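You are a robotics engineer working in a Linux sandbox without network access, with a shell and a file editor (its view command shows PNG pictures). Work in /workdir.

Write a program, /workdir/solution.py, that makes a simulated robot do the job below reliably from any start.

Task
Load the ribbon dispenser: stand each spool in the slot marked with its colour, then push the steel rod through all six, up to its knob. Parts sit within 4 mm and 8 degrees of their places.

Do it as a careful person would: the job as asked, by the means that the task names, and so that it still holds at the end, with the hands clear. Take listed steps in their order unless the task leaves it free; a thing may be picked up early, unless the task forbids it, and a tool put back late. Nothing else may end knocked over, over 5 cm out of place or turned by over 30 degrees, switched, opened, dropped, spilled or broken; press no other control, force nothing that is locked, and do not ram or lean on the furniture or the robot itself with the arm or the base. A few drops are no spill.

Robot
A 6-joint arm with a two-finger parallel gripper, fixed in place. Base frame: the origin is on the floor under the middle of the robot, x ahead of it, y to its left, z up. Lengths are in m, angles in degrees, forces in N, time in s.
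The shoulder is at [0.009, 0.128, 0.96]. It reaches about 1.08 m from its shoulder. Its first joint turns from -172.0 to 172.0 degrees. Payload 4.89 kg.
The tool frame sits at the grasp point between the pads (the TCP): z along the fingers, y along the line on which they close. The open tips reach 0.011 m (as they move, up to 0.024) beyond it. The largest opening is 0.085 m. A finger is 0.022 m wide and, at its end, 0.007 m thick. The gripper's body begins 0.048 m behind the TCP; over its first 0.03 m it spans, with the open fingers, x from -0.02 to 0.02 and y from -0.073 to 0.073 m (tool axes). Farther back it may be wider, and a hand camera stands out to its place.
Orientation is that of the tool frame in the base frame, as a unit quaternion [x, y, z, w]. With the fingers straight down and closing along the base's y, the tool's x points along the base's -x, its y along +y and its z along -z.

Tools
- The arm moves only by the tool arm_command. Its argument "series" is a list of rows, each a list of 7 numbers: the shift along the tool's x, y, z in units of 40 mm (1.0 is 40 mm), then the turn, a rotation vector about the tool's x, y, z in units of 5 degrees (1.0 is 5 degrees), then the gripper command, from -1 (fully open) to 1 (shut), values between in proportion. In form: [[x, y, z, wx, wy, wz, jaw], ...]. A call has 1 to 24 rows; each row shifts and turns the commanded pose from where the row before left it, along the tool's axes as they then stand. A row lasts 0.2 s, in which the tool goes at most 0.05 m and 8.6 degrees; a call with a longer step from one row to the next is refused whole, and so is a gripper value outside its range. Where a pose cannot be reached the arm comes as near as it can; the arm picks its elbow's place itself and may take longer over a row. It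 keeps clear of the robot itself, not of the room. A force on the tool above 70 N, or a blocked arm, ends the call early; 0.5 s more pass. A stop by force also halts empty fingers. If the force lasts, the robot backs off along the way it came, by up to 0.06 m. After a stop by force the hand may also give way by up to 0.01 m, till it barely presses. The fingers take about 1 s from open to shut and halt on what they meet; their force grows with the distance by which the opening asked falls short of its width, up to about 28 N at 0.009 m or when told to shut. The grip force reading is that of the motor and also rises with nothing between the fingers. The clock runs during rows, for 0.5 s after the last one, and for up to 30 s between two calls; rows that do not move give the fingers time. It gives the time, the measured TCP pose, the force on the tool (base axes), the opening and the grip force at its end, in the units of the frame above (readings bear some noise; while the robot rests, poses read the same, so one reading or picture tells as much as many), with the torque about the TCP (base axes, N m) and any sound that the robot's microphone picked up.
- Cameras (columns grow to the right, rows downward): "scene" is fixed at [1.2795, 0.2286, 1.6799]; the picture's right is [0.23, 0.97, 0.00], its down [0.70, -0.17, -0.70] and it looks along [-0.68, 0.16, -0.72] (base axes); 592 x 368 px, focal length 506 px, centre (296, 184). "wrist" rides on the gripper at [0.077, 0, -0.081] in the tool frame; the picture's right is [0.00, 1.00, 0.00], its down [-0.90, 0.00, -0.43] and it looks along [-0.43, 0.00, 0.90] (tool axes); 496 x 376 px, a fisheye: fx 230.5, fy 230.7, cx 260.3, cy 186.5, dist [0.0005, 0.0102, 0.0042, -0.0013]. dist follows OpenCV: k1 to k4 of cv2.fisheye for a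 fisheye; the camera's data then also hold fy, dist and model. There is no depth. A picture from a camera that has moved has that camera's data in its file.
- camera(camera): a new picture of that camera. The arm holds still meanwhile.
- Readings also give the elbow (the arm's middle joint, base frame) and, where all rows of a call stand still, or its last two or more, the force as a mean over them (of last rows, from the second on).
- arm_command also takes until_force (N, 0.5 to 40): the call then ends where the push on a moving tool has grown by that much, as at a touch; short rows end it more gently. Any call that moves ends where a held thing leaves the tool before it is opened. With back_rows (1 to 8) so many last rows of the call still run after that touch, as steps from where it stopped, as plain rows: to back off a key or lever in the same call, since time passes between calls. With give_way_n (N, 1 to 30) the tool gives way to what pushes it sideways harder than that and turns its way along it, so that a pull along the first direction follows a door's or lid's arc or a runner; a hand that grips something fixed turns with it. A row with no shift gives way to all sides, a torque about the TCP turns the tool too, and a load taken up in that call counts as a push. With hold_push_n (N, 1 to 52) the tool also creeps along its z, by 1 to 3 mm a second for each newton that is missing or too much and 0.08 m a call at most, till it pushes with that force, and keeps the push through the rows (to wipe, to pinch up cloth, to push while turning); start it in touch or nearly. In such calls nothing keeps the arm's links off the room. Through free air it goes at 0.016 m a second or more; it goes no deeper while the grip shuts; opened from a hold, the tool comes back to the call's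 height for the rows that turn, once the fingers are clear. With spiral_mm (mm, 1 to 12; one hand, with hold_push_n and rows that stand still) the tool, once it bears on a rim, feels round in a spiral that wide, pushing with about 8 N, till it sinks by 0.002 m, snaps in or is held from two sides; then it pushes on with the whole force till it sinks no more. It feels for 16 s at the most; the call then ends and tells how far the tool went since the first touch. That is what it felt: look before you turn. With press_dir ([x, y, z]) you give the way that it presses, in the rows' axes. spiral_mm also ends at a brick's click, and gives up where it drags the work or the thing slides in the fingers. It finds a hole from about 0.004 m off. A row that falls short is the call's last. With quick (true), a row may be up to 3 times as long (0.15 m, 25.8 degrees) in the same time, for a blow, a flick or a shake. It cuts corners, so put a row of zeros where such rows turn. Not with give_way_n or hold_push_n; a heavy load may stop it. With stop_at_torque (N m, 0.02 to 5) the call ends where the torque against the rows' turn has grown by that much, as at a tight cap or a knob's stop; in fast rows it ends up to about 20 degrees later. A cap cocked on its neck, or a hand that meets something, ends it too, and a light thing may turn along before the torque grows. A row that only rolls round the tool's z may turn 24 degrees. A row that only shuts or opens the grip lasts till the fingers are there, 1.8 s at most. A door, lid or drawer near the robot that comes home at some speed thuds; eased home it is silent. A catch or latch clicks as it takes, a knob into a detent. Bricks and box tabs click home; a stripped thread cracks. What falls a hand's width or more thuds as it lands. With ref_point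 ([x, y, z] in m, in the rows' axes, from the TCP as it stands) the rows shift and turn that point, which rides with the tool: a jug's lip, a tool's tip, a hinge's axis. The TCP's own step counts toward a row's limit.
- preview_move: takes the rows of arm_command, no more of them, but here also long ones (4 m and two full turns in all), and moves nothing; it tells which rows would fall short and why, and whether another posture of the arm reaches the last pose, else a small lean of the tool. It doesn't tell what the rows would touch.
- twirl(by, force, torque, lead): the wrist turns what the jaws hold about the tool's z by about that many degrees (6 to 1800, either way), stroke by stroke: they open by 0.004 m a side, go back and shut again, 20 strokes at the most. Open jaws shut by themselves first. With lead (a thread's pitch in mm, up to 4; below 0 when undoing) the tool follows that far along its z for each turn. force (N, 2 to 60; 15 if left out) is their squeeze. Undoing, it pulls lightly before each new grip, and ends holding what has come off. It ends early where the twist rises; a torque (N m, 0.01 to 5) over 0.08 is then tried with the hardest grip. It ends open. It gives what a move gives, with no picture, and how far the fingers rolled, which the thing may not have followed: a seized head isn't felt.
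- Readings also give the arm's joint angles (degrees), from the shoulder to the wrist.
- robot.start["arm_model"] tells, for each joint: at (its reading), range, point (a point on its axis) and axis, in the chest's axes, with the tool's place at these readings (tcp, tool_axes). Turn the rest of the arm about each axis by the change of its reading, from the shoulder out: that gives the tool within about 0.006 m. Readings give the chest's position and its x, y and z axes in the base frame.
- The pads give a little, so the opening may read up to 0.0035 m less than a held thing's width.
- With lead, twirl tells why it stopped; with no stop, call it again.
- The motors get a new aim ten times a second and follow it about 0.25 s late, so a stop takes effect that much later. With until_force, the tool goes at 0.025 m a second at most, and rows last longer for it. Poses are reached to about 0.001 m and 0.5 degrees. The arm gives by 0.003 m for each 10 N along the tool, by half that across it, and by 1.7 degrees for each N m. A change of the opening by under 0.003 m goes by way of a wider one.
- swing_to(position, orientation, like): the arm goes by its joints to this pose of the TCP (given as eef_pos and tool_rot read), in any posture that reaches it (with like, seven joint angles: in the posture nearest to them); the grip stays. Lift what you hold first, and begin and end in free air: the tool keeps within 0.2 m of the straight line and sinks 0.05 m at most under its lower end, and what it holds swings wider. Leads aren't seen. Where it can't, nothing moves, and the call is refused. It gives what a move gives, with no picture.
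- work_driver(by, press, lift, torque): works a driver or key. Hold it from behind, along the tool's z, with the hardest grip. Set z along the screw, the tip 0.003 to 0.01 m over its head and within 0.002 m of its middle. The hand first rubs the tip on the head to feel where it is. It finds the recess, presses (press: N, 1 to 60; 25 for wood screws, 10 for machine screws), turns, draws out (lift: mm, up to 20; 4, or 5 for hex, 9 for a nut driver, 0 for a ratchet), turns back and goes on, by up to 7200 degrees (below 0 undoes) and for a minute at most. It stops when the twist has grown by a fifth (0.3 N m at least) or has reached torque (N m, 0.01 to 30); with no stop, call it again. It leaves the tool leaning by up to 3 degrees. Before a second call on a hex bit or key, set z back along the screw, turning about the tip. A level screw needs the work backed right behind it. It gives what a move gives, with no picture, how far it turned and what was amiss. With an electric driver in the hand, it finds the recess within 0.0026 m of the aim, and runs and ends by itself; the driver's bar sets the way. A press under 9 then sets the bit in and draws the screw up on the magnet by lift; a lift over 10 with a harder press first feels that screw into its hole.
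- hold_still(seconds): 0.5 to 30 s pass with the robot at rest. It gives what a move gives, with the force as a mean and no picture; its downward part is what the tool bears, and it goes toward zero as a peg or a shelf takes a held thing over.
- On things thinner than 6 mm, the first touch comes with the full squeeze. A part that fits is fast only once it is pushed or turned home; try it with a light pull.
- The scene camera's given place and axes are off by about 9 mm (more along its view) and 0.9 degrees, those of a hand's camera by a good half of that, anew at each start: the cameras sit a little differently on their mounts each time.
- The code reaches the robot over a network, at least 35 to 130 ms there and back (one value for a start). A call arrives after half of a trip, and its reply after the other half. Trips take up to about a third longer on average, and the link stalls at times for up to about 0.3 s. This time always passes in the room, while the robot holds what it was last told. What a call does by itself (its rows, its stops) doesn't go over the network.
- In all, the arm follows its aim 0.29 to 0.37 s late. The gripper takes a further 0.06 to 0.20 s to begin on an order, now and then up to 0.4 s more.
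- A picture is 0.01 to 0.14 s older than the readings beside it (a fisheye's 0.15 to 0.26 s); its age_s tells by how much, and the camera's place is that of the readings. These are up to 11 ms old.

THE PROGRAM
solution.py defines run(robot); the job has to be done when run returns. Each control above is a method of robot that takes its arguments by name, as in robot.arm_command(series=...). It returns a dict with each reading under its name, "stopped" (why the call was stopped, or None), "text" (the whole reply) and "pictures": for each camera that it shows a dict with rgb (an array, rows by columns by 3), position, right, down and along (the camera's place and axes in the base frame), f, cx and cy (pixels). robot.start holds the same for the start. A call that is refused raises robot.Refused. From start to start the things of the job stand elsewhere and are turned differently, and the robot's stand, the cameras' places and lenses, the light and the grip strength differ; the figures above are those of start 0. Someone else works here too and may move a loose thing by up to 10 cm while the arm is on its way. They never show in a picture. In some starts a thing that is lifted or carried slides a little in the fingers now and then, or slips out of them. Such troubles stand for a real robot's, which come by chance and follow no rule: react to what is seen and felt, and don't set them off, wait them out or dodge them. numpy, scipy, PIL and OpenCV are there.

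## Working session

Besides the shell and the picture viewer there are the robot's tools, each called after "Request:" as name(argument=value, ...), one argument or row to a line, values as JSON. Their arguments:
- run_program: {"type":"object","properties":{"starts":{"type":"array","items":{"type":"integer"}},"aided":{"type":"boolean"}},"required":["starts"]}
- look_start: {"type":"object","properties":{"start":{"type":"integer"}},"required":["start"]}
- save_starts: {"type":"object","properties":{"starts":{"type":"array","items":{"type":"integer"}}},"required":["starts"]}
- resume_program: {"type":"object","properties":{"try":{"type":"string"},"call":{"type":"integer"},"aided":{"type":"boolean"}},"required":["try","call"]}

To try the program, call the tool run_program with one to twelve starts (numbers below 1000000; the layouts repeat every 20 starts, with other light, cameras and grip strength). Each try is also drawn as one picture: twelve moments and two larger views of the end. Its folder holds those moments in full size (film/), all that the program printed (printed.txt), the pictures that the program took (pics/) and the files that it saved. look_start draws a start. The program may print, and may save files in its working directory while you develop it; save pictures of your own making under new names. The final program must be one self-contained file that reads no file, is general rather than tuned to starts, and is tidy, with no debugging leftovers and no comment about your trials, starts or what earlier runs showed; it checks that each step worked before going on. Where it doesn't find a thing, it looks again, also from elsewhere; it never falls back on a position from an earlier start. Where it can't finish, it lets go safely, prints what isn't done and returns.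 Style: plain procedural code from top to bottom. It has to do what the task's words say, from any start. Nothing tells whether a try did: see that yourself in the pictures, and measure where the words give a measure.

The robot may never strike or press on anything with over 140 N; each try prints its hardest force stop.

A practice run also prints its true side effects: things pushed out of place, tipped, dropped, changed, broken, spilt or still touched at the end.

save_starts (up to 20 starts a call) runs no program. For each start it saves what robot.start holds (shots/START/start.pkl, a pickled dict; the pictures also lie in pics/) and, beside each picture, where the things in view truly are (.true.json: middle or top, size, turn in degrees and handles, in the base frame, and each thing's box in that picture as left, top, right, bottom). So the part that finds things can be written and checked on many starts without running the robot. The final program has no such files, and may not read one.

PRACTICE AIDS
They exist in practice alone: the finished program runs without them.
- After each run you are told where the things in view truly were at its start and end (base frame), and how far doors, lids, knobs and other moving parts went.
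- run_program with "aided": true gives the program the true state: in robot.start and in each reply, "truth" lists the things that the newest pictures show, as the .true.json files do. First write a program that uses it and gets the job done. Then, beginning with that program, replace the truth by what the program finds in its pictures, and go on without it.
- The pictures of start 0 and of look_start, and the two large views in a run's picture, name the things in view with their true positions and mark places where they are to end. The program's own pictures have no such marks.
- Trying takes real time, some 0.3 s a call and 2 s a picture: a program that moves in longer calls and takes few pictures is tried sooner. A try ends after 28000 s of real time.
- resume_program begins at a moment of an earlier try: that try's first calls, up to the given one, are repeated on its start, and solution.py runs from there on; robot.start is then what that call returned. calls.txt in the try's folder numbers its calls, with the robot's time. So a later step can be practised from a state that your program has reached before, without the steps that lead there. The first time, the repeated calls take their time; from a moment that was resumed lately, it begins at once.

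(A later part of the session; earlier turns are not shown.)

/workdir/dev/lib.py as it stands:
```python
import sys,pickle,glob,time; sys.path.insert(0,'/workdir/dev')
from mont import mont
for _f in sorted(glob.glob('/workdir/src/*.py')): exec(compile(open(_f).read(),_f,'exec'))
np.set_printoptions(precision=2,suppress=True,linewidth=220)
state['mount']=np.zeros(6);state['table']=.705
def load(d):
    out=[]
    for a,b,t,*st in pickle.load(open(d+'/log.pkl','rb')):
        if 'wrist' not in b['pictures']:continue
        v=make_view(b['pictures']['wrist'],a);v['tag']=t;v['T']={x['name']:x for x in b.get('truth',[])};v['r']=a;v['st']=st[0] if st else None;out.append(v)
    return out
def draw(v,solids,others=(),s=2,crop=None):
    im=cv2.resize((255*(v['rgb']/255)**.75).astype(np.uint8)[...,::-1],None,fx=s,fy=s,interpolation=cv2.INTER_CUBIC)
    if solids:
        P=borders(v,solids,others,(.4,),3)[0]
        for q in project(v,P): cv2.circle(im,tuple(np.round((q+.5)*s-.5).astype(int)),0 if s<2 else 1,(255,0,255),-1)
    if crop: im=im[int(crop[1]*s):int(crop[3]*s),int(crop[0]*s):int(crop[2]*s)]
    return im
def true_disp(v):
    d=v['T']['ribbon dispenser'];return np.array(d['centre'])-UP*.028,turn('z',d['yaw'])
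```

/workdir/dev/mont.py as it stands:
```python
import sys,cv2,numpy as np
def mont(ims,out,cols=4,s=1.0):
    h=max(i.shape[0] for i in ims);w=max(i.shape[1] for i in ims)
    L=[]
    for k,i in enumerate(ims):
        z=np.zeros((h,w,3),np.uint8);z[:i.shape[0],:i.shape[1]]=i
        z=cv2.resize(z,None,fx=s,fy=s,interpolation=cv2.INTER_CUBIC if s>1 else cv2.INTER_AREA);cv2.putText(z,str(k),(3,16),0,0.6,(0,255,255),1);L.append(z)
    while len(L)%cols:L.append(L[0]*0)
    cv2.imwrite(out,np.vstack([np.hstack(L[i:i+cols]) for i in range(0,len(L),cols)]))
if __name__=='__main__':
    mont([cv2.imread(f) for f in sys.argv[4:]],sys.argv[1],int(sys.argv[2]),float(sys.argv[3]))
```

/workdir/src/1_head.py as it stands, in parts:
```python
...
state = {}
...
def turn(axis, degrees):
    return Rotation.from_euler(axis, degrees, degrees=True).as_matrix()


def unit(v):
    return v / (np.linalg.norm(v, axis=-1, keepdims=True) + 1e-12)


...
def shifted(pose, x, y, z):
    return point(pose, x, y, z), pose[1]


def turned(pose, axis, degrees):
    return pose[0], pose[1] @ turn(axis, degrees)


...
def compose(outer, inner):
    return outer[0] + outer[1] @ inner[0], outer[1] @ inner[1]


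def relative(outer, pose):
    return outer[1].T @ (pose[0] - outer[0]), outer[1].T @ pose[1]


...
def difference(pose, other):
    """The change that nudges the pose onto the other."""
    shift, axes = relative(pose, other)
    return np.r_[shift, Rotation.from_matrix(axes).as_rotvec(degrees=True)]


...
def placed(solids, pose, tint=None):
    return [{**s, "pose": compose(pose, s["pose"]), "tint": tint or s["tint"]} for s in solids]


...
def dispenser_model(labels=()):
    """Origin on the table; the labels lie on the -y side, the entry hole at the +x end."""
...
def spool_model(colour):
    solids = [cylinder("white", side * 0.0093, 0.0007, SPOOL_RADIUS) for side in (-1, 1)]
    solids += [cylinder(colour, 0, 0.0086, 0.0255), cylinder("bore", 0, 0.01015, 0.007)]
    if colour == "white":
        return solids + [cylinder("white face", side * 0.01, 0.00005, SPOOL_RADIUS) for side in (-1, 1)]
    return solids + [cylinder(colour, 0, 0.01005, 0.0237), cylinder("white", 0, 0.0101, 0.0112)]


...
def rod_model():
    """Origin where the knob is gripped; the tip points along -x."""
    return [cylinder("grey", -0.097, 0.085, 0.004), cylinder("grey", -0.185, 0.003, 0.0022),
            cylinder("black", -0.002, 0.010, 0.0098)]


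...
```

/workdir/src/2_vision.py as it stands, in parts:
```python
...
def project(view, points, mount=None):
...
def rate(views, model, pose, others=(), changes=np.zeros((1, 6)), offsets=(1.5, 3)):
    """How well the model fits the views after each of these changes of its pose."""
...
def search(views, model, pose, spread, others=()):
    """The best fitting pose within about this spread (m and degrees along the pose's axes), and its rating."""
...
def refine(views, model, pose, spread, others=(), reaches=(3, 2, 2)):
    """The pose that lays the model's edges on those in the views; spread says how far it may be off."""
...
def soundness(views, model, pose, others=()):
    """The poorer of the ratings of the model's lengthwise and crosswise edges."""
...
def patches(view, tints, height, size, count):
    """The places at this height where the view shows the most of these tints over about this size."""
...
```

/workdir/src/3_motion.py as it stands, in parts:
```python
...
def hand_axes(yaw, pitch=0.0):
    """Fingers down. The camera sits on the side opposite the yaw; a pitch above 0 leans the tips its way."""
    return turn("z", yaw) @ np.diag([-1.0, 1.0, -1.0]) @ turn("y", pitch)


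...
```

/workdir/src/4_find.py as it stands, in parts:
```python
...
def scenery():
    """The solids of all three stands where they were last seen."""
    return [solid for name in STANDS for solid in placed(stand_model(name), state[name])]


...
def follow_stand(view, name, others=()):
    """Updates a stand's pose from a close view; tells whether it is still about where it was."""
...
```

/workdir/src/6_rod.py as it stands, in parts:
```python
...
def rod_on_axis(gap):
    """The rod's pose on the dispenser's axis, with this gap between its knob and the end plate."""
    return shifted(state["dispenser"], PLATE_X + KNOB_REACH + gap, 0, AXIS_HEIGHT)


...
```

```bash
cd /workdir; cat > dev/show.sh <<'EOF'
#!/bin/bash
# show.sh run_dir from_regex [n]
sed -n "/$2/,\$p" /workdir/runs/$1/out.txt | grep -v 'soundness\|best_fit' | sed 's/STOP stopped in/STOP/; s/: the force on the tool changed.*//; s/ \[[a-z_<]*\] ->/ ->/; s/  */ /g; s/move<//' | cut -c1-135 | head -${3:-60}
EOF
chmod +x dev/show.sh; dev/show.sh 012_start6 close_on 100 | grep -v 'TRUE \(red\|gold\|green\|pink\|blue\|rod\|steel\)'
```

```text
t54.9 set_opening<close_on<grasp_spool n1 [656.8 568.9 745.1] err F[-0.03, -0.18, 0.05] gap53.4 
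 close_on() -> None 0.0s <[-0.2 0. 9.4] 0.1 -0.1>
t57.9 rise<grasp_spool n12 [656.6 568.6 819.4] err[-0.5 -0.3 -0.3] F[-0.04, -0.1, -0.5] gap53.4 
 grasp_spool() -> True 0.0s 
t60.9 travel<carry_spool n12 [503.4 604.2 819.6] err[ 0.1 0.1 -0.1] F[0.09, -0.12, 0.11] gap53.4 
PIC 9 look<carry_spool<load_spool
 TRUE white spool [0.504, 0.604, 0.81] -100.0 90 tool [-0.6 -0. 9.6]
 check_spool_in_hand(white) -> None 0.2s <[ 3.7 0.1 -2.1] 0.0 -7.5>
 follow_stand(dispenser) -> True 0.3s <[439.8 616.9 704.7] -11.4 0.0>
t63.9 seat_spool<load_spool n9 [505.4 605.7 792. ] err[-2. 2.5 13.9] F[-10.23, 0.9, 27.16] gap53.3 
t66.2 seat_spool<load_spool n8 [505.5 605.7 779.4] err[ 0.1 2.1 15.3] F[-16.22, -1.4, 55.62] gap52.8 
t67.3 seat_spool<load_spool n7 [505.8 606.2 779.6] err[-3.6 3.4 15.5] F[-4.9, -1.1, 6.9] gap52.8 STOP row 3: the force on the tool pass
t69.3 seat_spool<load_spool n7 [506. 606.8 779.6] err[ 2.5 2.8 15.5] F[-2.78, 0.54, 33.74] gap52.8 
t71.3 seat_spool<load_spool n7 [506.2 606.7 779.5] err[-5.1 4.3 15.4] F[-19.07, 2.11, 65.48] gap53.6 
 seat_spool() -> False 0.0s 
t73.4 rise<travel n7 [510.5 600. 786.5] err[ 4.3 -6.7 -33.2] F[0.06, -0.04, 0.54] gap52.5 
t75.4 rise<travel n7 [510.5 600.7 819.7] err[ 0. 0.7 -0. ] F[-0.01, -0.04, -0.01] gap52.5 
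t79.8 travel<look_at n19 [506. 571.9 857.9] err[-0.2 0.1 -0. ] F[-0.11, -0.13, -0.38] gap52.5 
PIC 10 look<look_at<stand_on_table
 TRUE white spool [0.506, 0.569, 0.865] 52.0 78 tool [ 2.9 0. -7.1]
t84.0 travel<look_at n17 [471.4 607.1 857.7] err[ 0.1 0.4 -0.2] F[0.25, 0.1, 0.11] gap52.5 
PIC 11 look<look_at<stand_on_table
 TRUE white spool [0.469, 0.607, 0.865] -39.0 78 tool [ 2.4 -0.1 -7.3]
 choose_hand() -> (<[480.2 726.6 730.1] -179.9 -7.5>) 0.0s 
t86.9 travel<lower n11 [479.9 726.6 820.2] err[-0.3 -0. 0.5] F[0.18, -0.28, -0.29] gap52.5 
t89.0 lower<stand_on_table n7 [480.5 727.3 776.9] err[ 0.3 0.7 -0.2] F[0.12, -0.24, -0.45] gap52.5 
t91.9 lower<stand_on_table n15 [480.3 726.6 739.9] err[ 0.1 -0. 12.8] F[-0.5, -0.1, -0.2] gap52.5 STOP row 12
t93.1 set_opening<stand_on_table<load_spool n1 [480.4 726.6 739.8] err F[0.24, 0.0, -0.24] gap68.8 
t96.2 rise<stand_on_table n12 [480.4 727.1 819.9] err[0.1 0.5 0.2] F[0.11, -0.11, -0.01] gap68.8 
 stand_on_table() -> None 0.2s 
t100.4 travel<look_at n18 [479.6 709.6 979.5] err[-0.8 -1.5 -0.2] F[-0.2, -0.26, 0.19] gap68.8 
PIC 12 look<look_at<overviews
 TRUE white spool [0.485, 0.735, 0.732] -95.0 90 tool [-87. -5.5 233.1]
t114.4 travel<look_at n10 [423.6 827.4 907. ] err[-0.5 -0.2 -0.6] F[-0.17, 0.25, 0.23] gap68.8 
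PIC 13 look<look_at<find_loose
t119.1 travel<look_at n20 [398.8 839.4 906.7] err[-0.1 -0.7 -0.9] F[-0.24, 0.19, -0.07] gap68.8 
PIC 14 look<look_at<find_loose
t129.0 travel<look_at n20 [565.8 720.2 886.3] err[ 0.5 -0. -0.1] F[-0.14, -0.24, -0.06] gap68.8 
PIC 15 look<look_at<find_loose
t133.7 travel<look_at n20 [541.7 736.9 885.8] err[ 0.2 0. -0.6] F[0.2, -0.09, 0.56] gap68.8 
PIC 16 look<look_at<find_loose
t140.4 travel<look_at n14 [546. 739.1 916.9] err[-10.5 -6. -62.8] F[0.4, -0.2, -0.1] gap68.8 
t141.5 travel<look_at n11 [545.7 737.1 919.7] err[-10.8 -8. -60. ] F[-0.2, -0.4, -0.8] gap68.8 
t142.5 set_opening<let_go n1 [545.4 737. 920.1] err F[-0.12, -0.13, 0.05] gap78.6 
```

View /workdir/runs/012_start6/film.png

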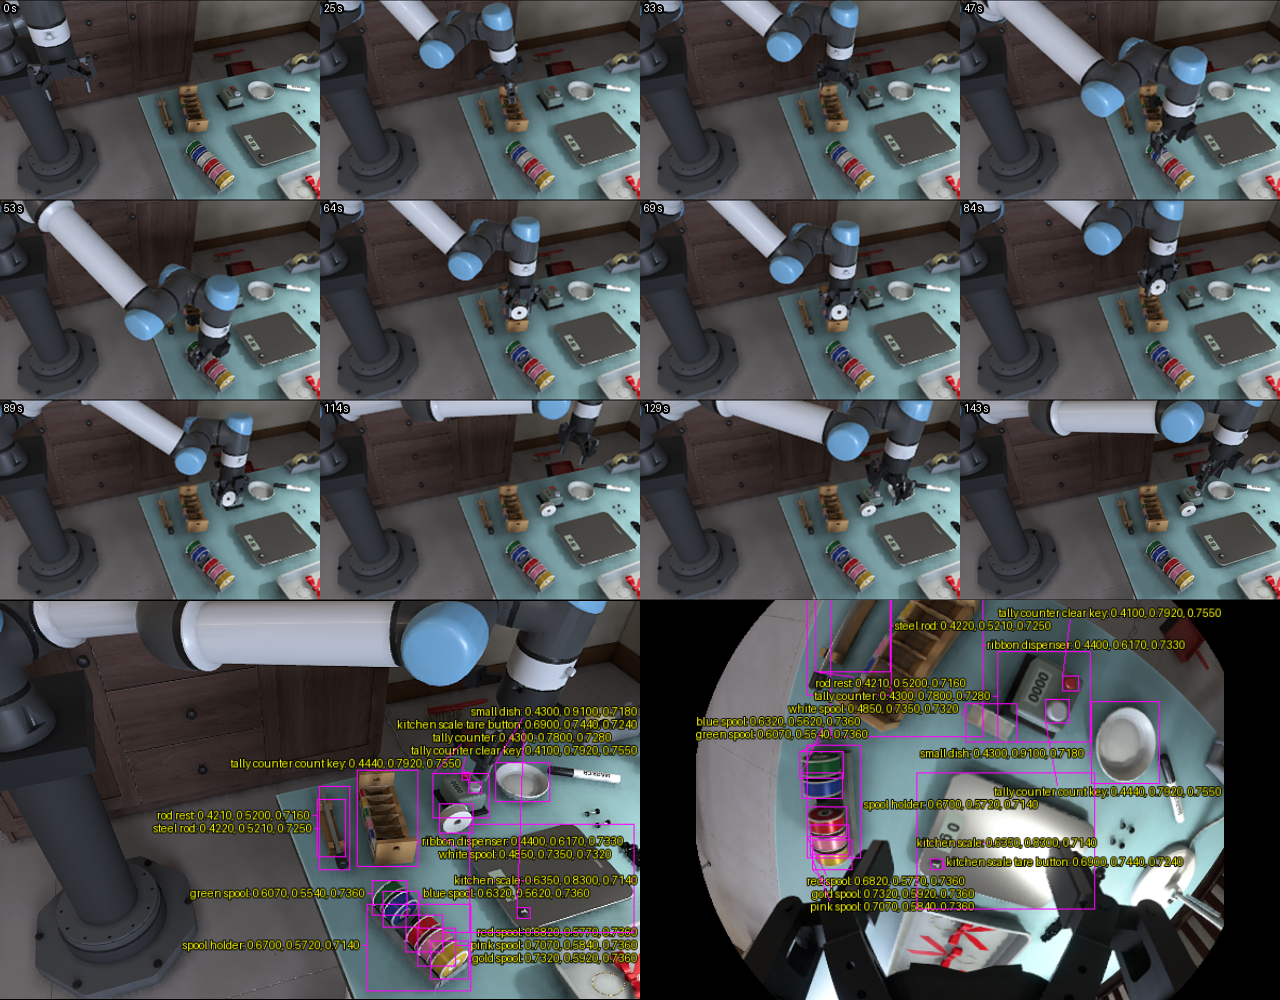

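```bash
cd /workdir; grep -h 'TRUE ribbon disp\|STOP.*left\|follow_stand.*False\|find_loose(\|load_spool(\|check_spool_in_hand(\|carry_rod(\|enter_rod(\|seat_spool(.*False\|find_in_\(rest\|dispenser\)(' runs/012_start4/out.txt | cut -c1-130|head -30; dev/show.sh 012_start4 'find_in_rest(' 40 | grep -v 'TRUE.*spool'
```

```text
     TRUE ribbon dispenser [0.537, 0.525, 0.733] 2.0 0 tool [  36.  -155.3  266.1]
     TRUE ribbon dispenser [0.627, 0.559, 0.733] -6.0 0 tool [-30.3 -91.8  81.9]
     TRUE ribbon dispenser [0.631, 0.56, 0.733] -6.0 0 tool [-110.4  -95.6  226.6]
  check_spool_in_hand(white) [carry_spool<load_spool<do_job] -> None 0.2s <[ 0.  -0.  11.1] 0.1 -0.0>
  load_spool(white) [do_job] -> None 1.6s 
  check_spool_in_hand(red) [carry_spool<load_spool<do_job] -> None 0.1s <[0.7 0.  9.3] 0.1 0.1>
  load_spool(red) [do_job] -> None 1.2s 
  check_spool_in_hand(gold) [carry_spool<load_spool<do_job] -> None 0.2s <[ 0.8  0.  10. ] 0.2 0.0>
  load_spool(gold) [do_job] -> None 1.3s 
  check_spool_in_hand(green) [carry_spool<load_spool<do_job] -> None 0.2s <[ 0.7  0.  10. ] 0.1 -0.0>
  load_spool(green) [do_job] -> None 1.3s 
  check_spool_in_hand(pink) [carry_spool<load_spool<do_job] -> None 0.1s <[-0.  -0.   9.4] -0.0 0.0>
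  load_spool(pink) [do_job] -> None 1.1s 
  check_spool_in_hand(blue) [carry_spool<load_spool<do_job] -> None 0.2s <[ 0.2 -0.  10. ] -0.0 0.2>
  load_spool(blue) [do_job] -> None 1.0s 
  find_in_rest() [thread_rod<do_job] -> (<[536.9 396.7 725.1] -13.6 0.0>, ({}, {})) 0.6s 
  carry_rod() [thread_rod<do_job] -> False 0.0s <[-0.3  0.  14.8] -179.9 0.1>
  find_loose(rod) [thread_rod<do_job] -> (<[535.8 395.8 725.3] -14.2 0.3>, ({}, {})) 7.4s 
  carry_rod() [thread_rod<do_job] -> False 0.0s <[ 0.4  0.  14.5] -179.9 0.3>
  find_loose(rod) [thread_rod<do_job] -> (<[536.1 397.4 725.1] -14.2 0.4>, ({}, {})) 7.0s 
  carry_rod() [thread_rod<do_job] -> False 0.0s <[-0.   0.  14.6] 179.9 0.0>
  find_loose(rod) [thread_rod<do_job] -> (<[535.8 396.7 725.2] -14.7 0.2>, ({}, {})) 6.4s 
  carry_rod() [thread_rod<do_job] -> False 0.0s <[-0.4 -0.  14.5] -180.0 -0.1>
  find_loose(rod) [thread_rod<do_job] -> (<[536.  396.7 725. ] -14.7 0.4>, ({}, {})) 7.1s 
  carry_rod() [thread_rod<do_job] -> False 0.0s <[ 0.1 -0.  14.1] -179.8 -0.1>
  find_loose(rod) [thread_rod<do_job] -> (<[535.8 397.1 725.2] -14.4 0.2>, ({}, {})) 7.6s 
  carry_rod() [thread_rod<do_job] -> False 0.0s <[-0.1 -0.  14.2] -180.0 0.2>
  find_loose(rod) [thread_rod<do_job] -> (<[536. 396. 725.] -14.9 0.2>, ({}, {})) 8.9s 
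  carry_rod() [thread_rod<do_job] -> False 0.0s <[ 0.2  0.  14.6] 179.9 0.0>
  find_loose(rod) [thread_rod<do_job] -> (<[535.4 397.3 724.9] -15.0 -0.1>, ({}, {})) 7.0s 
 find_in_rest() -> (<[536.9 396.7 725.1] -13.6 0.0>, ({}, {})) 0.6s 
 knob_gap() -> None 0.0s 
 choose_hand() -> (<[536.9 396.7 739.1] 166.4 0.0>, <[536.9 396.7 725.1] -13.6 0.0>) 0.0s 
t250.1 travel<lower n7 [536.7 396.7 820.7] err[-0.2 -0. 0.6] F[0.04, -0.18, 0.13] gap29.6 
t252.2 lower<grasp_rod n7 [536.6 396.7 789.5] err[-0.3 -0. 0.4] F[0.11, -0.02, 0.22] gap29.6 
t255.9 lower<grasp_rod n15 [536.5 396.5 739.8] err[-0.4 -0.2 0.7] F[-0.13, -0.06, -0.19] gap29.6 
t257.2 set_opening<close_on<grasp_rod n1 [536.5 396.5 739.9] err F[0.06, -0.09, 0.16] gap19.3 
 close_on() -> None 0.0s <[-0.3 0. 14.8] -179.9 0.1>
 grasp_rod() -> True 0.0s 
t260.4 rise<carry_rod n12 [537.1 397. 821. ] err[0.3 0.3 0.9] F[-0.37, -0.08, -0.37] gap19.3 
t263.7 travel<carry_rod n22 [780.5 482. 821.8] err[-137.7 -47.4 1.7] F[-0.1, 0.1, -0.5] gap19.3 
 carry_rod() -> False 0.0s <[-0.3 0. 14.8] -179.9 0.1>
t267.6 travel<put_rod_back n16 [535.8 396.1 820.9] err[-0.1 -0.5 0.8] F[0.23, -0.25, -0.78] gap19.3 
PIC 31 look<put_rod_back<thread_rod
 TRUE steel rod [0.449, 0.417, 0.806] -104.0 90 tool [89.3 -0.6 15. ]
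 follow_stand(rest) -> True 0.1s <[448.5 417.9 705.1] -13.8 0.0>
 choose_hand() -> (<[535.6 396.5 739.9] 166.3 -0.1>, <[535.9 396.5 725.1] -13.8 0.0>) 0.0s 
t269.9 travel<lower n7 [535.1 395.6 819.8] err[-0.5 -0.9 -0.3] F[-0.22, 0.03, -0.45] gap19.3 
t272.1 lower<put_rod_back n7 [535.5 395.9 788.9] err[-0.1 -0.6 -1. ] F[-0.11, -0.02, -0.67] gap19.3 
t275.8 lower<put_rod_back n15 [535.4 396. 740.2] err[-0.2 -0.5 0.3] F[0.4, -0.06, -1.03] gap19.3 
t276.9 set_opening<put_rod_back<thread_rod n1 [535.4 396. 740.3] err F[0.06, 0.12, -0.04] gap29.3 
 put_rod_back() -> None 0.2s 
t279.5 rise<thread_rod n9 [535.2 396. 819.2] err[-0.4 -0.4 -0.9] F[-0.16, 0.2, -0.1] gap29.3 
t284.0 travel<look_at n19 [535. 380.5 979.9] err[-0.2 0.5 -0.2] F[0.02, -0.15, 0.01] gap84.6 
PIC 32 look<look_at<overviews
 TRUE steel rod [0.449, 0.417, 0.725] -104.0 90 tool [-102.7 85.6 236.3]
t290.2 travel<look_at n10 [493.6 391.8 841.6] err[ 0.2 -0.1 -0.5] F[0.32, -0.08, -0.1] gap84.6 
PIC 33 look<look_at<find_loose
t295.1 travel<look_at n20 [470.3 408.3 842.3] err[ 0.7 -0.3 0.2] F[-0.31, -0.08, -0.09] gap84.6 
PIC 34 look<look_at<find_loose
 find_loose(rod) -> (<[535.8 395.8 725.3] -14.2 0.3>, ({}, {})) 7.4s 
 knob_gap() -> None 0.0s 
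 choose_hand() -> (<[535.7 395.8 739.3] 165.8 -0.3>, <[535.8 395.8 725.3] -14.2 0.3>) 0.0s 
t301.3 travel<lower n8 [536.1 395.7 819.9] err[ 0.4 -0.1 -0.2] F[0.03, 0.03, -0.12] gap29.1 
t303.4 lower<grasp_rod n7 [536.3 395.7 788.9] err[ 0.6 -0.1 -0.4] F[0.12, -0.01, -0.09] gap29.1 
t307.2 lower<grasp_rod n15 [536. 395.6 739.8] err[ 0.3 -0.2 0.5] F[0.13, -0.11, 0.13] gap29.1 
t308.7 set_opening<close_on<grasp_rod n1 [536. 395.5 739.8] err F[-0.02, -0.32, 0.02] gap19.7 
 close_on() -> None 0.0s <[ 0.4 0. 14.5] -179.9 0.3>
 grasp_rod() -> True 0.0s 
t311.8 rise<carry_rod n12 [536.7 396.2 820.7] err[1. 0.4 0.6] F[0.1, -0.21, -1.03] gap19.7 
```

```bash
cd /workdir; grep -h 'TRUE ribbon disp\|TRUE steel\|STOP.*left\|follow_stand.*False\|find_loose(\|load_spool(\|check_spool_in_hand(\|carry_rod(\|enter_rod(\|seat_spool(.*False\|find_in_\(rest\|dispenser\)(\|knob_gap(\|put_rod_back(' runs/012_start15/out.txt | sed 's/ \[[a-z_<]*\] ->/ ->/; s/  */ /g' | cut -c1-130|head -60
```

```text
 TRUE ribbon dispenser [0.337, 0.536, 0.733] 7.0 0 tool [-139.2 -133.3 217.7]
 TRUE steel rod [0.324, 0.396, 0.725] -87.0 90 tool [ -6. -120.2 261.5]
 check_spool_in_hand(white) -> None 0.2s <[-0.1 0. 10.2] 0.2 0.1>
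 load_spool(white) -> None 1.5s 
t94.2 move<travel<carry_spool n19 [465.4 463.5 819.5] err[192.2 -64.9 -0.1] F[-0.9, 0.6, 0.6] gap0.0 STOP stopped in row 8: the he
 find_loose(red) -> (<[276.2 512.5 703.4] 94.9 29.4>, ({}, {})) 6.1s 
 find_loose(red) -> (<[282.5 508.7 694.6] 98.3 12.8>, ({}, {})) 8.7s 
 find_loose(red) -> (<[563. 422.8 733.7] 9.7 -89.6>, ({}, {})) 11.6s 
 find_loose(red) -> (<[612.5 420.5 705. ] 111.7 -43.1>, ({}, {})) 8.5s 
 find_loose(red) -> (<[527. 543.9 732.8] 1.3 -0.5>, ({}, {})) 12.0s 
 check_spool_in_hand(red) -> None 0.2s <[ 0. -0. 9.6] -0.1 -0.3>
 load_spool(red) -> None 49.5s 
 check_spool_in_hand(gold) -> None 0.2s <[ 0.9 -0. 10.4] -0.2 0.2>
 load_spool(gold) -> None 1.4s 
 check_spool_in_hand(green) -> None 0.1s <[0.5 0. 9.4] 0.3 -0.3>
 load_spool(green) -> None 1.0s 
 check_spool_in_hand(pink) -> None 0.1s <[-0.2 0. 8.2] 0.2 -0.1>
 load_spool(pink) -> None 0.9s 
 check_spool_in_hand(blue) -> None 0.1s <[ 0.2 -0. 9.9] -0.2 0.1>
 load_spool(blue) -> None 0.9s 
 find_in_rest() -> (<[413.6 400.5 724.6] 3.1 0.0>, ({}, {})) 0.7s 
 knob_gap() -> None 0.0s 
 TRUE steel rod [0.535, 0.561, 0.838] -140.0 110 tool [88.6 -0.4 21.3]
 carry_rod() -> True 0.2s <[-0.5 0. 14.8] 179.6 -0.0>
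 enter_rod() -> True 0.1s 
 TRUE ribbon dispenser [0.331, 0.536, 0.733] 6.0 0 tool [ -8.9 76.1 101.3]
 TRUE steel rod [0.347, 0.537, 0.744] -79.0 89 tool [-5.1 60.1 90.9]
 find_in_dispenser() -> (<[435.1 547.2 745.6] 6.9 0.0>, ({})) 0.4s 
 knob_gap() -> 0.004 0.0s 
 TRUE steel rod [0.343, 0.537, 0.745] -79.0 90 tool [-5.1 58. 90.9]
 find_in_dispenser() -> (<[433.2 547.2 745.6] 6.9 0.0>, ({})) 0.4s 
 knob_gap() -> 0.002 0.0s 
 TRUE ribbon dispenser [0.328, 0.535, 0.733] 7.0 0 tool [ -8.3 73. 103.1]
 TRUE steel rod [0.341, 0.537, 0.745] -2.0 90 tool [-5.6 59.9 91.4]
 find_in_dispenser() -> (<[431. 547.4 745.6] 7.1 0.0>, ({})) 0.4s 
 knob_gap() -> 0.003 0.0s 
 TRUE ribbon dispenser [0.325, 0.535, 0.733] 7.0 0 tool [ -8.3 73.7 102.8]
 TRUE steel rod [0.339, 0.536, 0.745] 91.0 90 tool [-4.6 59.7 91.4]
 find_in_dispenser() -> (<[428.8 546.7 745.6] 7.0 0.0>, ({})) 0.4s 
 knob_gap() -> 0.003 0.0s 
 TRUE steel rod [0.337, 0.536, 0.745] 93.0 90 tool [-6. 59.5 91.1]
 find_in_dispenser() -> (<[426.8 546.3 745.6] 6.9 0.0>, ({})) 0.3s 
 knob_gap() -> 0.002 0.0s 
```

```bash
cd /workdir; dev/show.sh 012_start15 'grasp_rod(' 44 | grep -v 'TRUE.*spool'; python - <<'EOF'
import pickle,numpy as np
s=pickle.load(open('/workdir/shots/4/start.pkl','rb'));print(s['arm_model'],s['joint angles'] if 'joint angles' in s else s.keys())
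EOF
```

```text
 grasp_rod() -> True 0.0s 
t479.9 rise<carry_rod n12 [412.9 399.9 820.6] err[-0.6 -0.6 1. ] F[-0.27, -0.38, -0.69] gap19.6 
t484.1 travel<carry_rod n17 [623.8 571.4 820.2] err[-0.2 0.5 0.6] F[-0.28, -0.16, -0.43] gap19.6 
PIC 50 look<carry_rod<thread_rod
 TRUE steel rod [0.535, 0.561, 0.838] -140.0 110 tool [88.6 -0.4 21.3]
 follow_stand(dispenser) -> True 0.1s <[336.3 534.3 704.6] 7.1 0.0>
 carry_rod() -> True 0.2s <[-0.5 0. 14.8] 179.6 -0.0>
t487.1 enter_rod<thread_rod n9 [622.9 569.8 791.5] err[-0.2 -0.3 1.1] F[0.02, -0.12, -0.95] gap19.6 
t489.7 enter_rod<thread_rod n9 [617.5 569.8 761.4] err[-0.7 0.4 1. ] F[0.35, 0.14, -0.51] gap19.6 
t491.3 enter_rod<thread_rod n12 [612.2 568.4 761.4] err[17.9 1.9 1. ] F[-0.5, -0.8, -1.6] gap19.6 STOP row 5
t493.5 enter_rod<thread_rod n7 [618.1 569.7 760.6] err[-0.1 0.3 0.2] F[-0.12, -0.09, -0.75] gap19.6 
t494.9 enter_rod<thread_rod n3 [618.4 569.9 760.2] err[-0.1 0.4 -0.2] F[-0.04, 0.14, -1.02] gap19.6 
t496.6 enter_rod<thread_rod n12 [611.9 568.7 760.2] err[17.3 2.2 -0.2] F[0.5, 0.8, -1.1] gap19.6 STOP row 6
t498.8 enter_rod<thread_rod n7 [618.9 569.8 760.7] err[0.4 0.3 0.3] F[-0.29, -0.13, -0.65] gap19.6 
t500.2 enter_rod<thread_rod n3 [617.2 569.4 761. ] err[-0.6 0. 0.6] F[0.09, -0.21, -0.68] gap19.6 
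t502.2 enter_rod<thread_rod n12 [609. 568.6 760.8] err[15. 2.2 0.4] F[1.8, -0.5, -0.3] gap19.6 STOP row 6
t504.4 enter_rod<thread_rod n7 [618. 569.7 760.2] err[ 0.2 0.3 -0.2] F[-0.4, -0.22, -0.81] gap19.6 
t505.8 enter_rod<thread_rod n3 [618.5 569.7 759.9] err[-0.3 0.2 -0.5] F[-0.33, 0.0, -0.67] gap19.6 
t507.7 enter_rod<thread_rod n12 [608.9 568.6 760.2] err[13.9 2.1 -0.2] F[-0.2, 0.9, -0.4] gap19.6 STOP row 7
t509.9 enter_rod<thread_rod n7 [619. 568.7 760.1] err[ 0.2 -0.8 -0.3] F[0.01, 0.0, -0.65] gap19.6 
t511.3 enter_rod<thread_rod n3 [619.3 568.7 760. ] err[ 0.2 -0.8 -0.4] F[0.0, 0.15, -0.64] gap19.6 
t514.7 enter_rod<thread_rod n13 [595.1 566.7 760.8] err[-0.2 0.1 0.4] F[0.12, -0.16, -0.02] gap19.6 
 enter_rod() -> True 0.1s 
t516.1 push_rod<thread_rod n3 [595.1 566.6 760.8] err[-0. 0. 0.4] F[-0.09, 0.19, -0.05] gap19.6 
t521.6 push_rod<thread_rod n24 [499.7 555.6 760.4] err[63.2 8.8 -0. ] F[0.6, -0.6, -0.8] gap19.6 
t526.0 push_rod<thread_rod n18 [436. 548.2 760.3] err[-0.5 1.4 -0.1] F[1.72, -1.57, 3.52] gap19.6 
t527.9 set_opening<push_rod<thread_rod n1 [435.6 548. 760.3] err F[0.07, -0.11, 0.3] gap28.3 
t530.1 push_rod<thread_rod n7 [439. 548.9 761.4] err[-0.4 1.4 -1.8] F[0.06, 0.22, -0.25] gap28.3 
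 push_rod() -> None 0.0s 
t532.4 rise<thread_rod n8 [438.7 548.3 818.1] err[-0.6 0.6 -1.5] F[-0.12, -0.19, -0.03] gap28.3 
t536.8 travel<look_at n18 [404.5 562.8 833. ] err[-0.5 1.2 -0.8] F[0.09, 0.16, -0.13] gap85.0 
PIC 51 look<look_at<find_in_dispenser
 TRUE ribbon dispenser [0.331, 0.536, 0.733] 6.0 0 tool [ -8.9 76.1 101.3]
 TRUE steel rod [0.347, 0.537, 0.744] -79.0 89 tool [-5.1 60.1 90.9]
 follow_stand(dispenser) -> True 0.3s <[330.6 534.9 704.6] 6.9 0.0>
 find_in_dispenser() -> (<[435.1 547.2 745.6] 6.9 0.0>, ({})) 0.4s 
 knob_gap() -> 0.004 0.0s 
 choose_hand() -> (<[435.1 547.2 759.6] -173.1 0.0>, <[435.1 547.2 745.6] 6.9 0.0>) 0.0s 
{'at': [67.73, 5.53, 0.0, 103.89, 109.41, 90.0, 67.76], 'range': [[-170.0, 170.0], [-95.0, 112.0], [0.0, 0.0], [2.0, 164.0], [-66.0, 273.0], [-170.0, 170.0], [-175.0, 175.0]], 'point': [[0.06, 0.0, 0.0], [-0.0677, 0.0523, 0.0], [-0.0677, 0.0523, 0.0], [0.069, 0.0405, 0.423], [0.2091, 0.3827, 0.2927], [0.0916, 0.4308, 0.2927], [0.1295, 0.5233, 0.1927]], 'axis': [[0.0, 0.0, 1.0], [-0.9254, 0.3789, 0.0], [0.0, 0.0, 0.0], [-0.9254, 0.3789, 0.0], [0.9254, -0.3789, 0.0], [-0.3789, -0.9254, 0.0001], [-0.0001, -0.0001, -1.0]], 'slides': [False, False, False, False, False, False, False], 'tcp': [0.1295, 0.5233, 0.0507], 'tool_axes': [[-1.0, 0.0004, 0.0001], [0.0004, 1.0, -0.0001], [-0.0001, -0.0001, -1.0]]} [67.7, 5.5, 0.0, 103.9, 109.4, 90.0, 67.8]
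```

```bash
cd /workdir; cat > /tmp/d.py <<'EOF'
exec(open('/workdir/dev/lib.py').read())
ims=[]
for d in ('012_start1','012_start15','012_start4'):
  for i,v in enumerate(load('runs/'+d)):
    if v['tag'].startswith(('look<carry_rod','look<put_rod')):
        state.update(v['st']);t=v['T']['steel rod']
        rod0=compose(v['tool'],state['held'])
        tr=relative(rod0,(np.array(t['centre']),np.eye(3)))[0]*1000
        m=rod_model()
        r1,_=search([v],m,rod0,(0,0,0,0,10,1.5))
        r2=refine([v],m,r1,(0,0.0005,0,0,8,1.5))
        r3=refine([v],m,r1,(0.002,0.0005,0.002,0,8,1.5))
        print(d,i,tr,'true pitch %.1f'%np.degrees(tr[2]/89),difference(rod0,r1)[4:],difference(rod0,r2)[4:],difference(rod0,r3)*[1e3,1e3,1e3,1,1,1],'%.2f'%soundness([v],m,r2))
        if len(ims)<4: ims.append(draw(v,placed(m,r2),s=3,crop=(190,0,330,300)))
mont(ims,'/tmp/m.png',4,1)
EOF
OMP_NUM_THREADS=1 python /tmp/d.py
```

```text
012_start1 29 [-89.48   0.31  -0.18] true pitch -0.1 [-3.24 -0.33] [-0.21 -0.23] [ 0.76  0.12 -0.72  0.02  0.31 -0.24] 0.29
012_start15 50 [-89.16   0.15  -6.42] true pitch -4.1 [-10.68   0.26] [-4.87  0.06] [-0.24 -0.06  0.58  0.04 -5.36  0.06] 0.57
012_start4 31 [-89.58  -0.77  -0.15] true pitch -0.1 [ 3.37 -0.42] [ 0.02 -0.14] [ 0.06  0.23 -0.56  0.    0.57 -0.12] 0.52
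012_start4 35 [-88.79  -0.59  -4.19] true pitch -2.7 [-2.7  -0.39] [-2.92 -0.13] [-0.98  0.15  0.06 -0.02 -3.13 -0.14] 0.53
012_start4 39 [-89.54   0.28   0.86] true pitch 0.6 [ 8.64 -0.63] [ 8.95 -0.43] [ 1.87  0.06 -3.75  0.09 11.19 -0.36] 0.46
012_start4 43 [-89.75  -0.68  -0.18] true pitch -0.1 [ 6.93 -0.43] [ 6.35 -0.21] [ 2.14  0.18 -4.05  0.06  8.87 -0.15] 0.46
012_start4 47 [-89.57  -0.93   0.79] true pitch 0.5 [ 9.26 -0.35] [ 7.53 -0.16] [ 1.92  0.12 -3.93  0.05  9.9  -0.1 ] 0.44
012_start4 51 [-88.76  -0.64  -6.17] true pitch -4.0 [-7.57 -0.38] [-3.43 -0.12] [ 0.06  0.25 -0.99 -0.01 -2.88 -0.09] 0.50
012_start4 55 [-89.73   0.21   0.98] true pitch 0.6 [ 4.89 -0.61] [-0.57 -0.41] [-0.07  0.19 -0.24  0.01 -0.16 -0.4 ] 0.54
```

View /tmp/m.png

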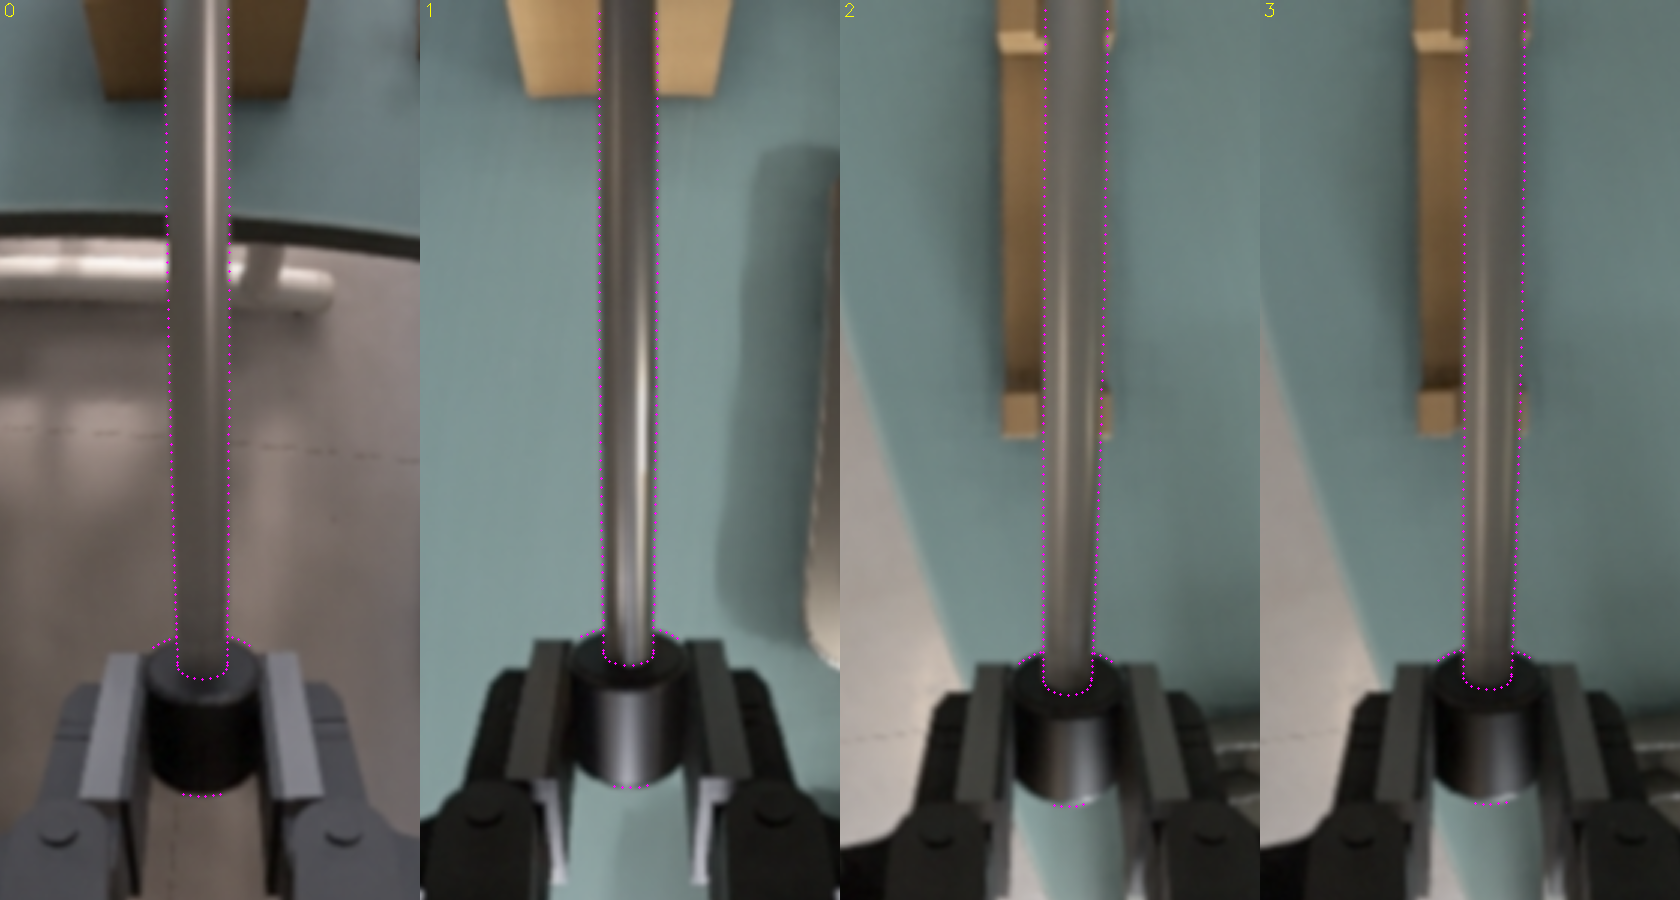

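```bash
cd /workdir; cat > /tmp/d.py <<'EOF'
exec(open('/workdir/dev/lib.py').read())
ims=[]
V=load('runs/012_start6')
v=V[9];state.update(v['st']);m=spool_model('white');sp=compose(v['tool'],state['held'])
ims.append(draw(v,placed(m,sp),s=3,crop=(170,170,350,330)))
w=v['maps']['white'];ims.append(cv2.resize((np.dstack([v['maps']['table'],w,w])*255).astype(np.uint8)[170:330,170:350],None,fx=3,fy=3))
for i in (12,15):
    v=V[i];state.update(v['st']);t=v['T']['white spool'];sp=(np.array(t['centre']),turn('z',0))
    q=project(v,sp[0]);print(q,soundness([v],m,sp,scenery()),rate([v],m,sp,scenery()))
    im=draw(v,placed(m,sp),s=1)
    for p in patches(v,('white',),.735,.045,6): cv2.circle(im,tuple(project(v,p).astype(int)),5,(0,0,255),1)
    ims.append(im)
for d in('012_start15','012_start1'):
  v=load('runs/'+d)[-1];state.update(v['st']);follow_stand(v,'dispenser');t=v['T']['steel rod'];print(t['centre'],v['T']['ribbon dispenser']['centre'],state['dispenser'][0]*1000)
  rod=rod_on_axis(0);q=project(v,rod[0])
  ims.append(draw(v,placed(rod_model(),rod)+placed(dispenser_model(state['labels']),state['dispenser']),s=6,crop=(q[0]-45,q[1]-40,q[0]+45,q[1]+40)))
ims=[cv2.copyMakeBorder(i,0,482-i.shape[0],0,542-i.shape[1],0) for i in ims]
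mont(ims,'/tmp/m.png',3,1)
EOF
OMP_NUM_THREADS=1 python /tmp/d.py
```

```text
[255.75 194.86] 0.46723898430354893 [0.64]
[319.64 190.94] 0.6488001333409531 [0.67]
[0.337, 0.536, 0.745] [0.324, 0.534, 0.733] [324.29 534.13 704.64]
[0.276, 0.564, 0.745] [0.289, 0.565, 0.733] [289.7  564.96 705.03]
```

View /tmp/m.png

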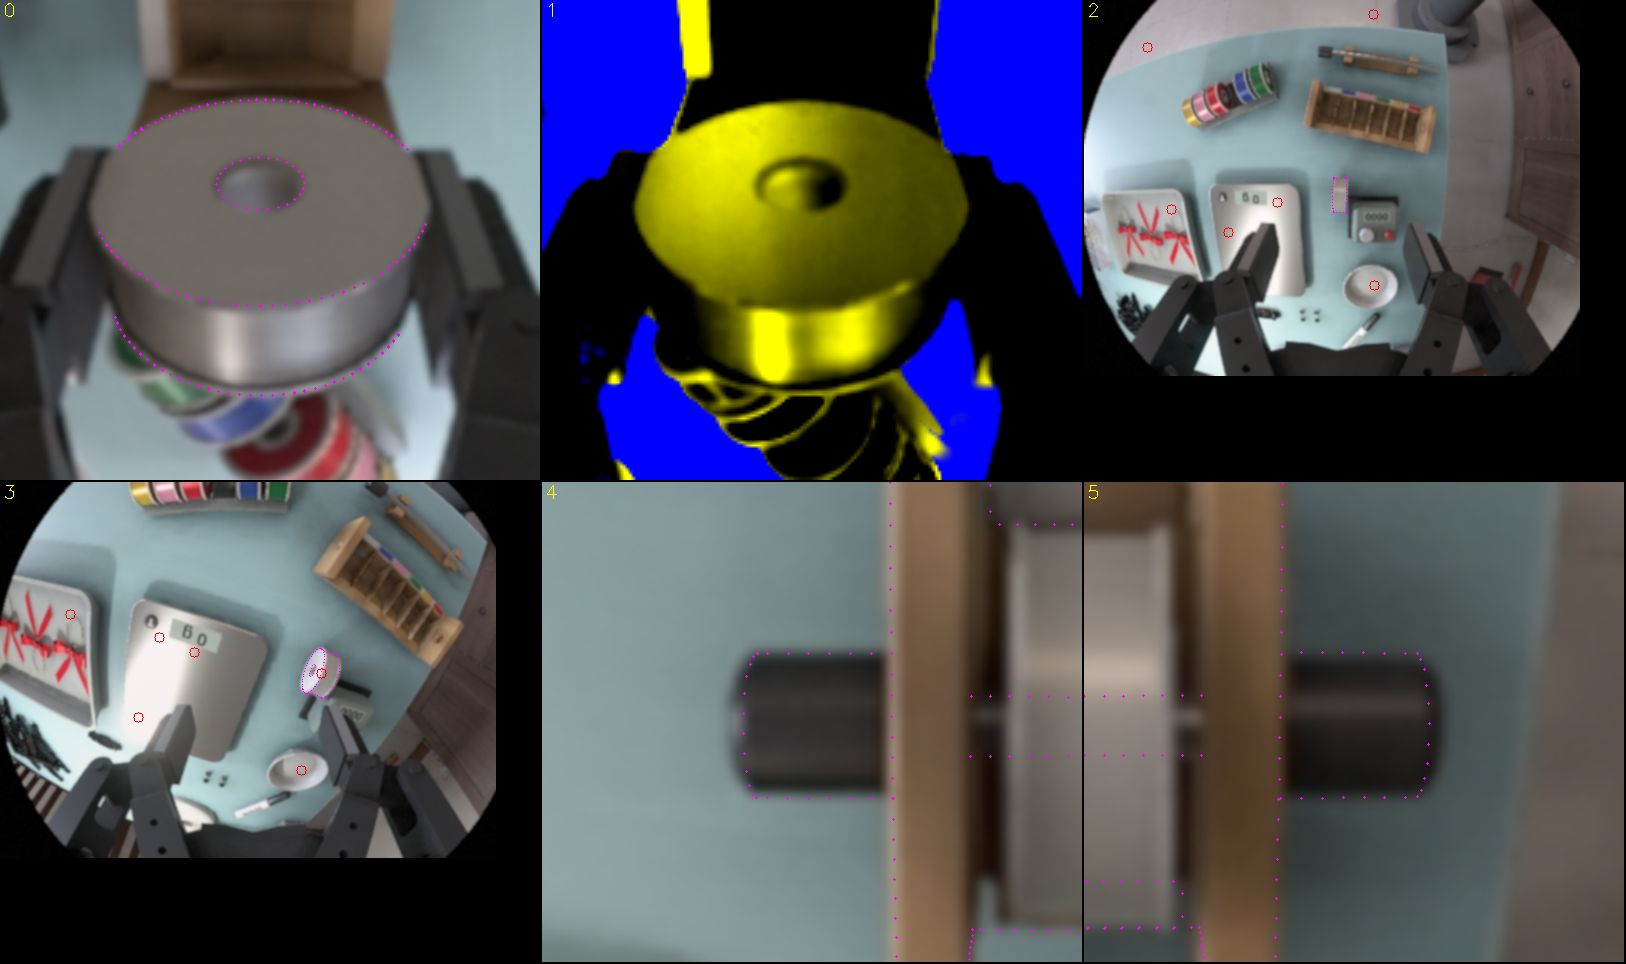

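```bash
cd /workdir; cat > /tmp/d.py <<'EOF'
exec(open('/workdir/dev/lib.py').read())
import json
def slack(hand,base):
    wrist=hand[0]-0.242*hand[1][:,2]-base
    bearing=np.degrees(np.arctan2(wrist[1],wrist[0])-np.arcsin(min(1,.134/np.hypot(*wrist[:2]))))
    out,side,_=turn('z',bearing).T
    w=wrist-0.134*side-0.1*unit(np.cross(hand[1][:,2],side))
    return .817-np.linalg.norm(w)
print(slack((np.array([.5457,.737,.92]),hand_axes(110,15)),np.array([.06,0,.96])),slack((np.array([.7805,.482,.822]),hand_axes(-6,25)),np.array([.06,0,.96])))
rng=np.random.default_rng(0)
for s in range(20):
    st=pickle.load(open(f'shots/{s}/start.pkl','rb'))
    if s==0:print(list(st))
    T={t['name']:t for f in glob.glob(f'shots/{s}/pics/*.true.json') for t in json.load(open(f))['things']}
    base=np.array(st['chest position'])+np.array(st['arm_model']['point'][0])
    d=T['ribbon dispenser']
    def best(c,yaw,opts):
        rod=shifted((np.array([*c[:2],.705]),turn('z',yaw)),.0895+.195,0,.041)
        return max(slack(shifted(turned(compose(turned(rod,'x',r*sg),(np.zeros(3),hand_axes(0))),'y',-l),0,0,-.014),base) for l,r in opts for sg in(1,-1))
    mv=[best(np.array(d['centre'])+.1*turn('z',a)[:,0],d['yaw']+rng.uniform(-10,10),[(24,35),(24,0),(24,20)])>.008 for a in range(0,360,15)]
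    print(s,base,d['centre'][:2],d['yaw'],[round(best(d['centre'],d['yaw'],[o])*1000) for o in((0,0),(0,20),(0,35),(24,0),(24,35))],'%.2f'%np.mean(mv))
EOF
OMP_NUM_THREADS=1 python /tmp/d.py
```

```text
-0.021637993142760492 -0.037163814282642926
['stopped', 'text', 't', 'eef_pos', 'tool_rot', 'ft_force', 'torque', 'finger_gap', 'grip_force', 'joint angles', 'elbow', 'chest position', 'chest axes', 'pictures', 'arm_model']
0 [0.06 0.   0.96] [0.428, 0.533] 165.0 [316, 402, 446, 319, 444] 1.00
1 [0.06 0.   0.96] [0.289, 0.565] -175.0 [389, 476, 522, 379, 510] 1.00
2 [0.06 0.   0.96] [0.423, 0.593] 174.0 [302, 388, 433, 290, 418] 1.00
3 [0.06 0.   0.96] [0.546, 0.608] 7.0 [-77, -31, -6, 4, 60] 0.62
4 [0.06 0.   0.96] [0.537, 0.525] 2.0 [-5, 41, 66, 75, 132] 0.92
5 [0.06 0.   0.96] [0.305, 0.661] 177.0 [252, 336, 381, 256, 378] 1.00
6 [ 0.06 -0.    0.96] [0.44, 0.617] -11.0 [60, 126, 163, 118, 202] 1.00
7 [0.06 0.   0.96] [0.293, 0.598] -1.0 [140, 205, 242, 201, 283] 1.00
8 [ 0.06 -0.    0.96] [0.294, 0.516] 11.0 [160, 211, 239, 236, 300] 1.00
9 [ 0.06 -0.    0.96] [0.345, 0.545] 1.0 [135, 193, 226, 205, 278] 1.00
10 [0.06 0.   0.96] [0.219, 0.538] 35.0 [124, 159, 178, 211, 255] 1.00
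11 [ 0.06 -0.    0.96] [0.319, 0.72] 7.0 [-3, 59, 94, 61, 140] 1.00
12 [0.06 0.   0.96] [0.383, 0.547] -5.0 [127, 187, 222, 193, 270] 1.00
13 [0.06 0.   0.96] [0.402, 0.482] 28.0 [72, 96, 107, 164, 193] 1.00
14 [0.06 0.   0.96] [0.301, 0.452] -8.0 [263, 325, 360, 328, 407] 1.00
15 [0.06 0.   0.96] [0.337, 0.536] 7.0 [128, 180, 210, 202, 269] 1.00
16 [0.06 0.   0.96] [0.285, 0.637] -15.0 [175, 251, 294, 215, 312] 1.00
17 [0.06 0.   0.96] [0.318, 0.535] 9.0 [136, 188, 217, 211, 276] 1.00
18 [0.06 0.   0.96] [0.309, 0.487] 13.0 [166, 211, 236, 246, 304] 1.00
19 [ 0.06 -0.    0.96] [0.397, 0.584] 179.0 [339, 426, 472, 321, 451] 1.00
```

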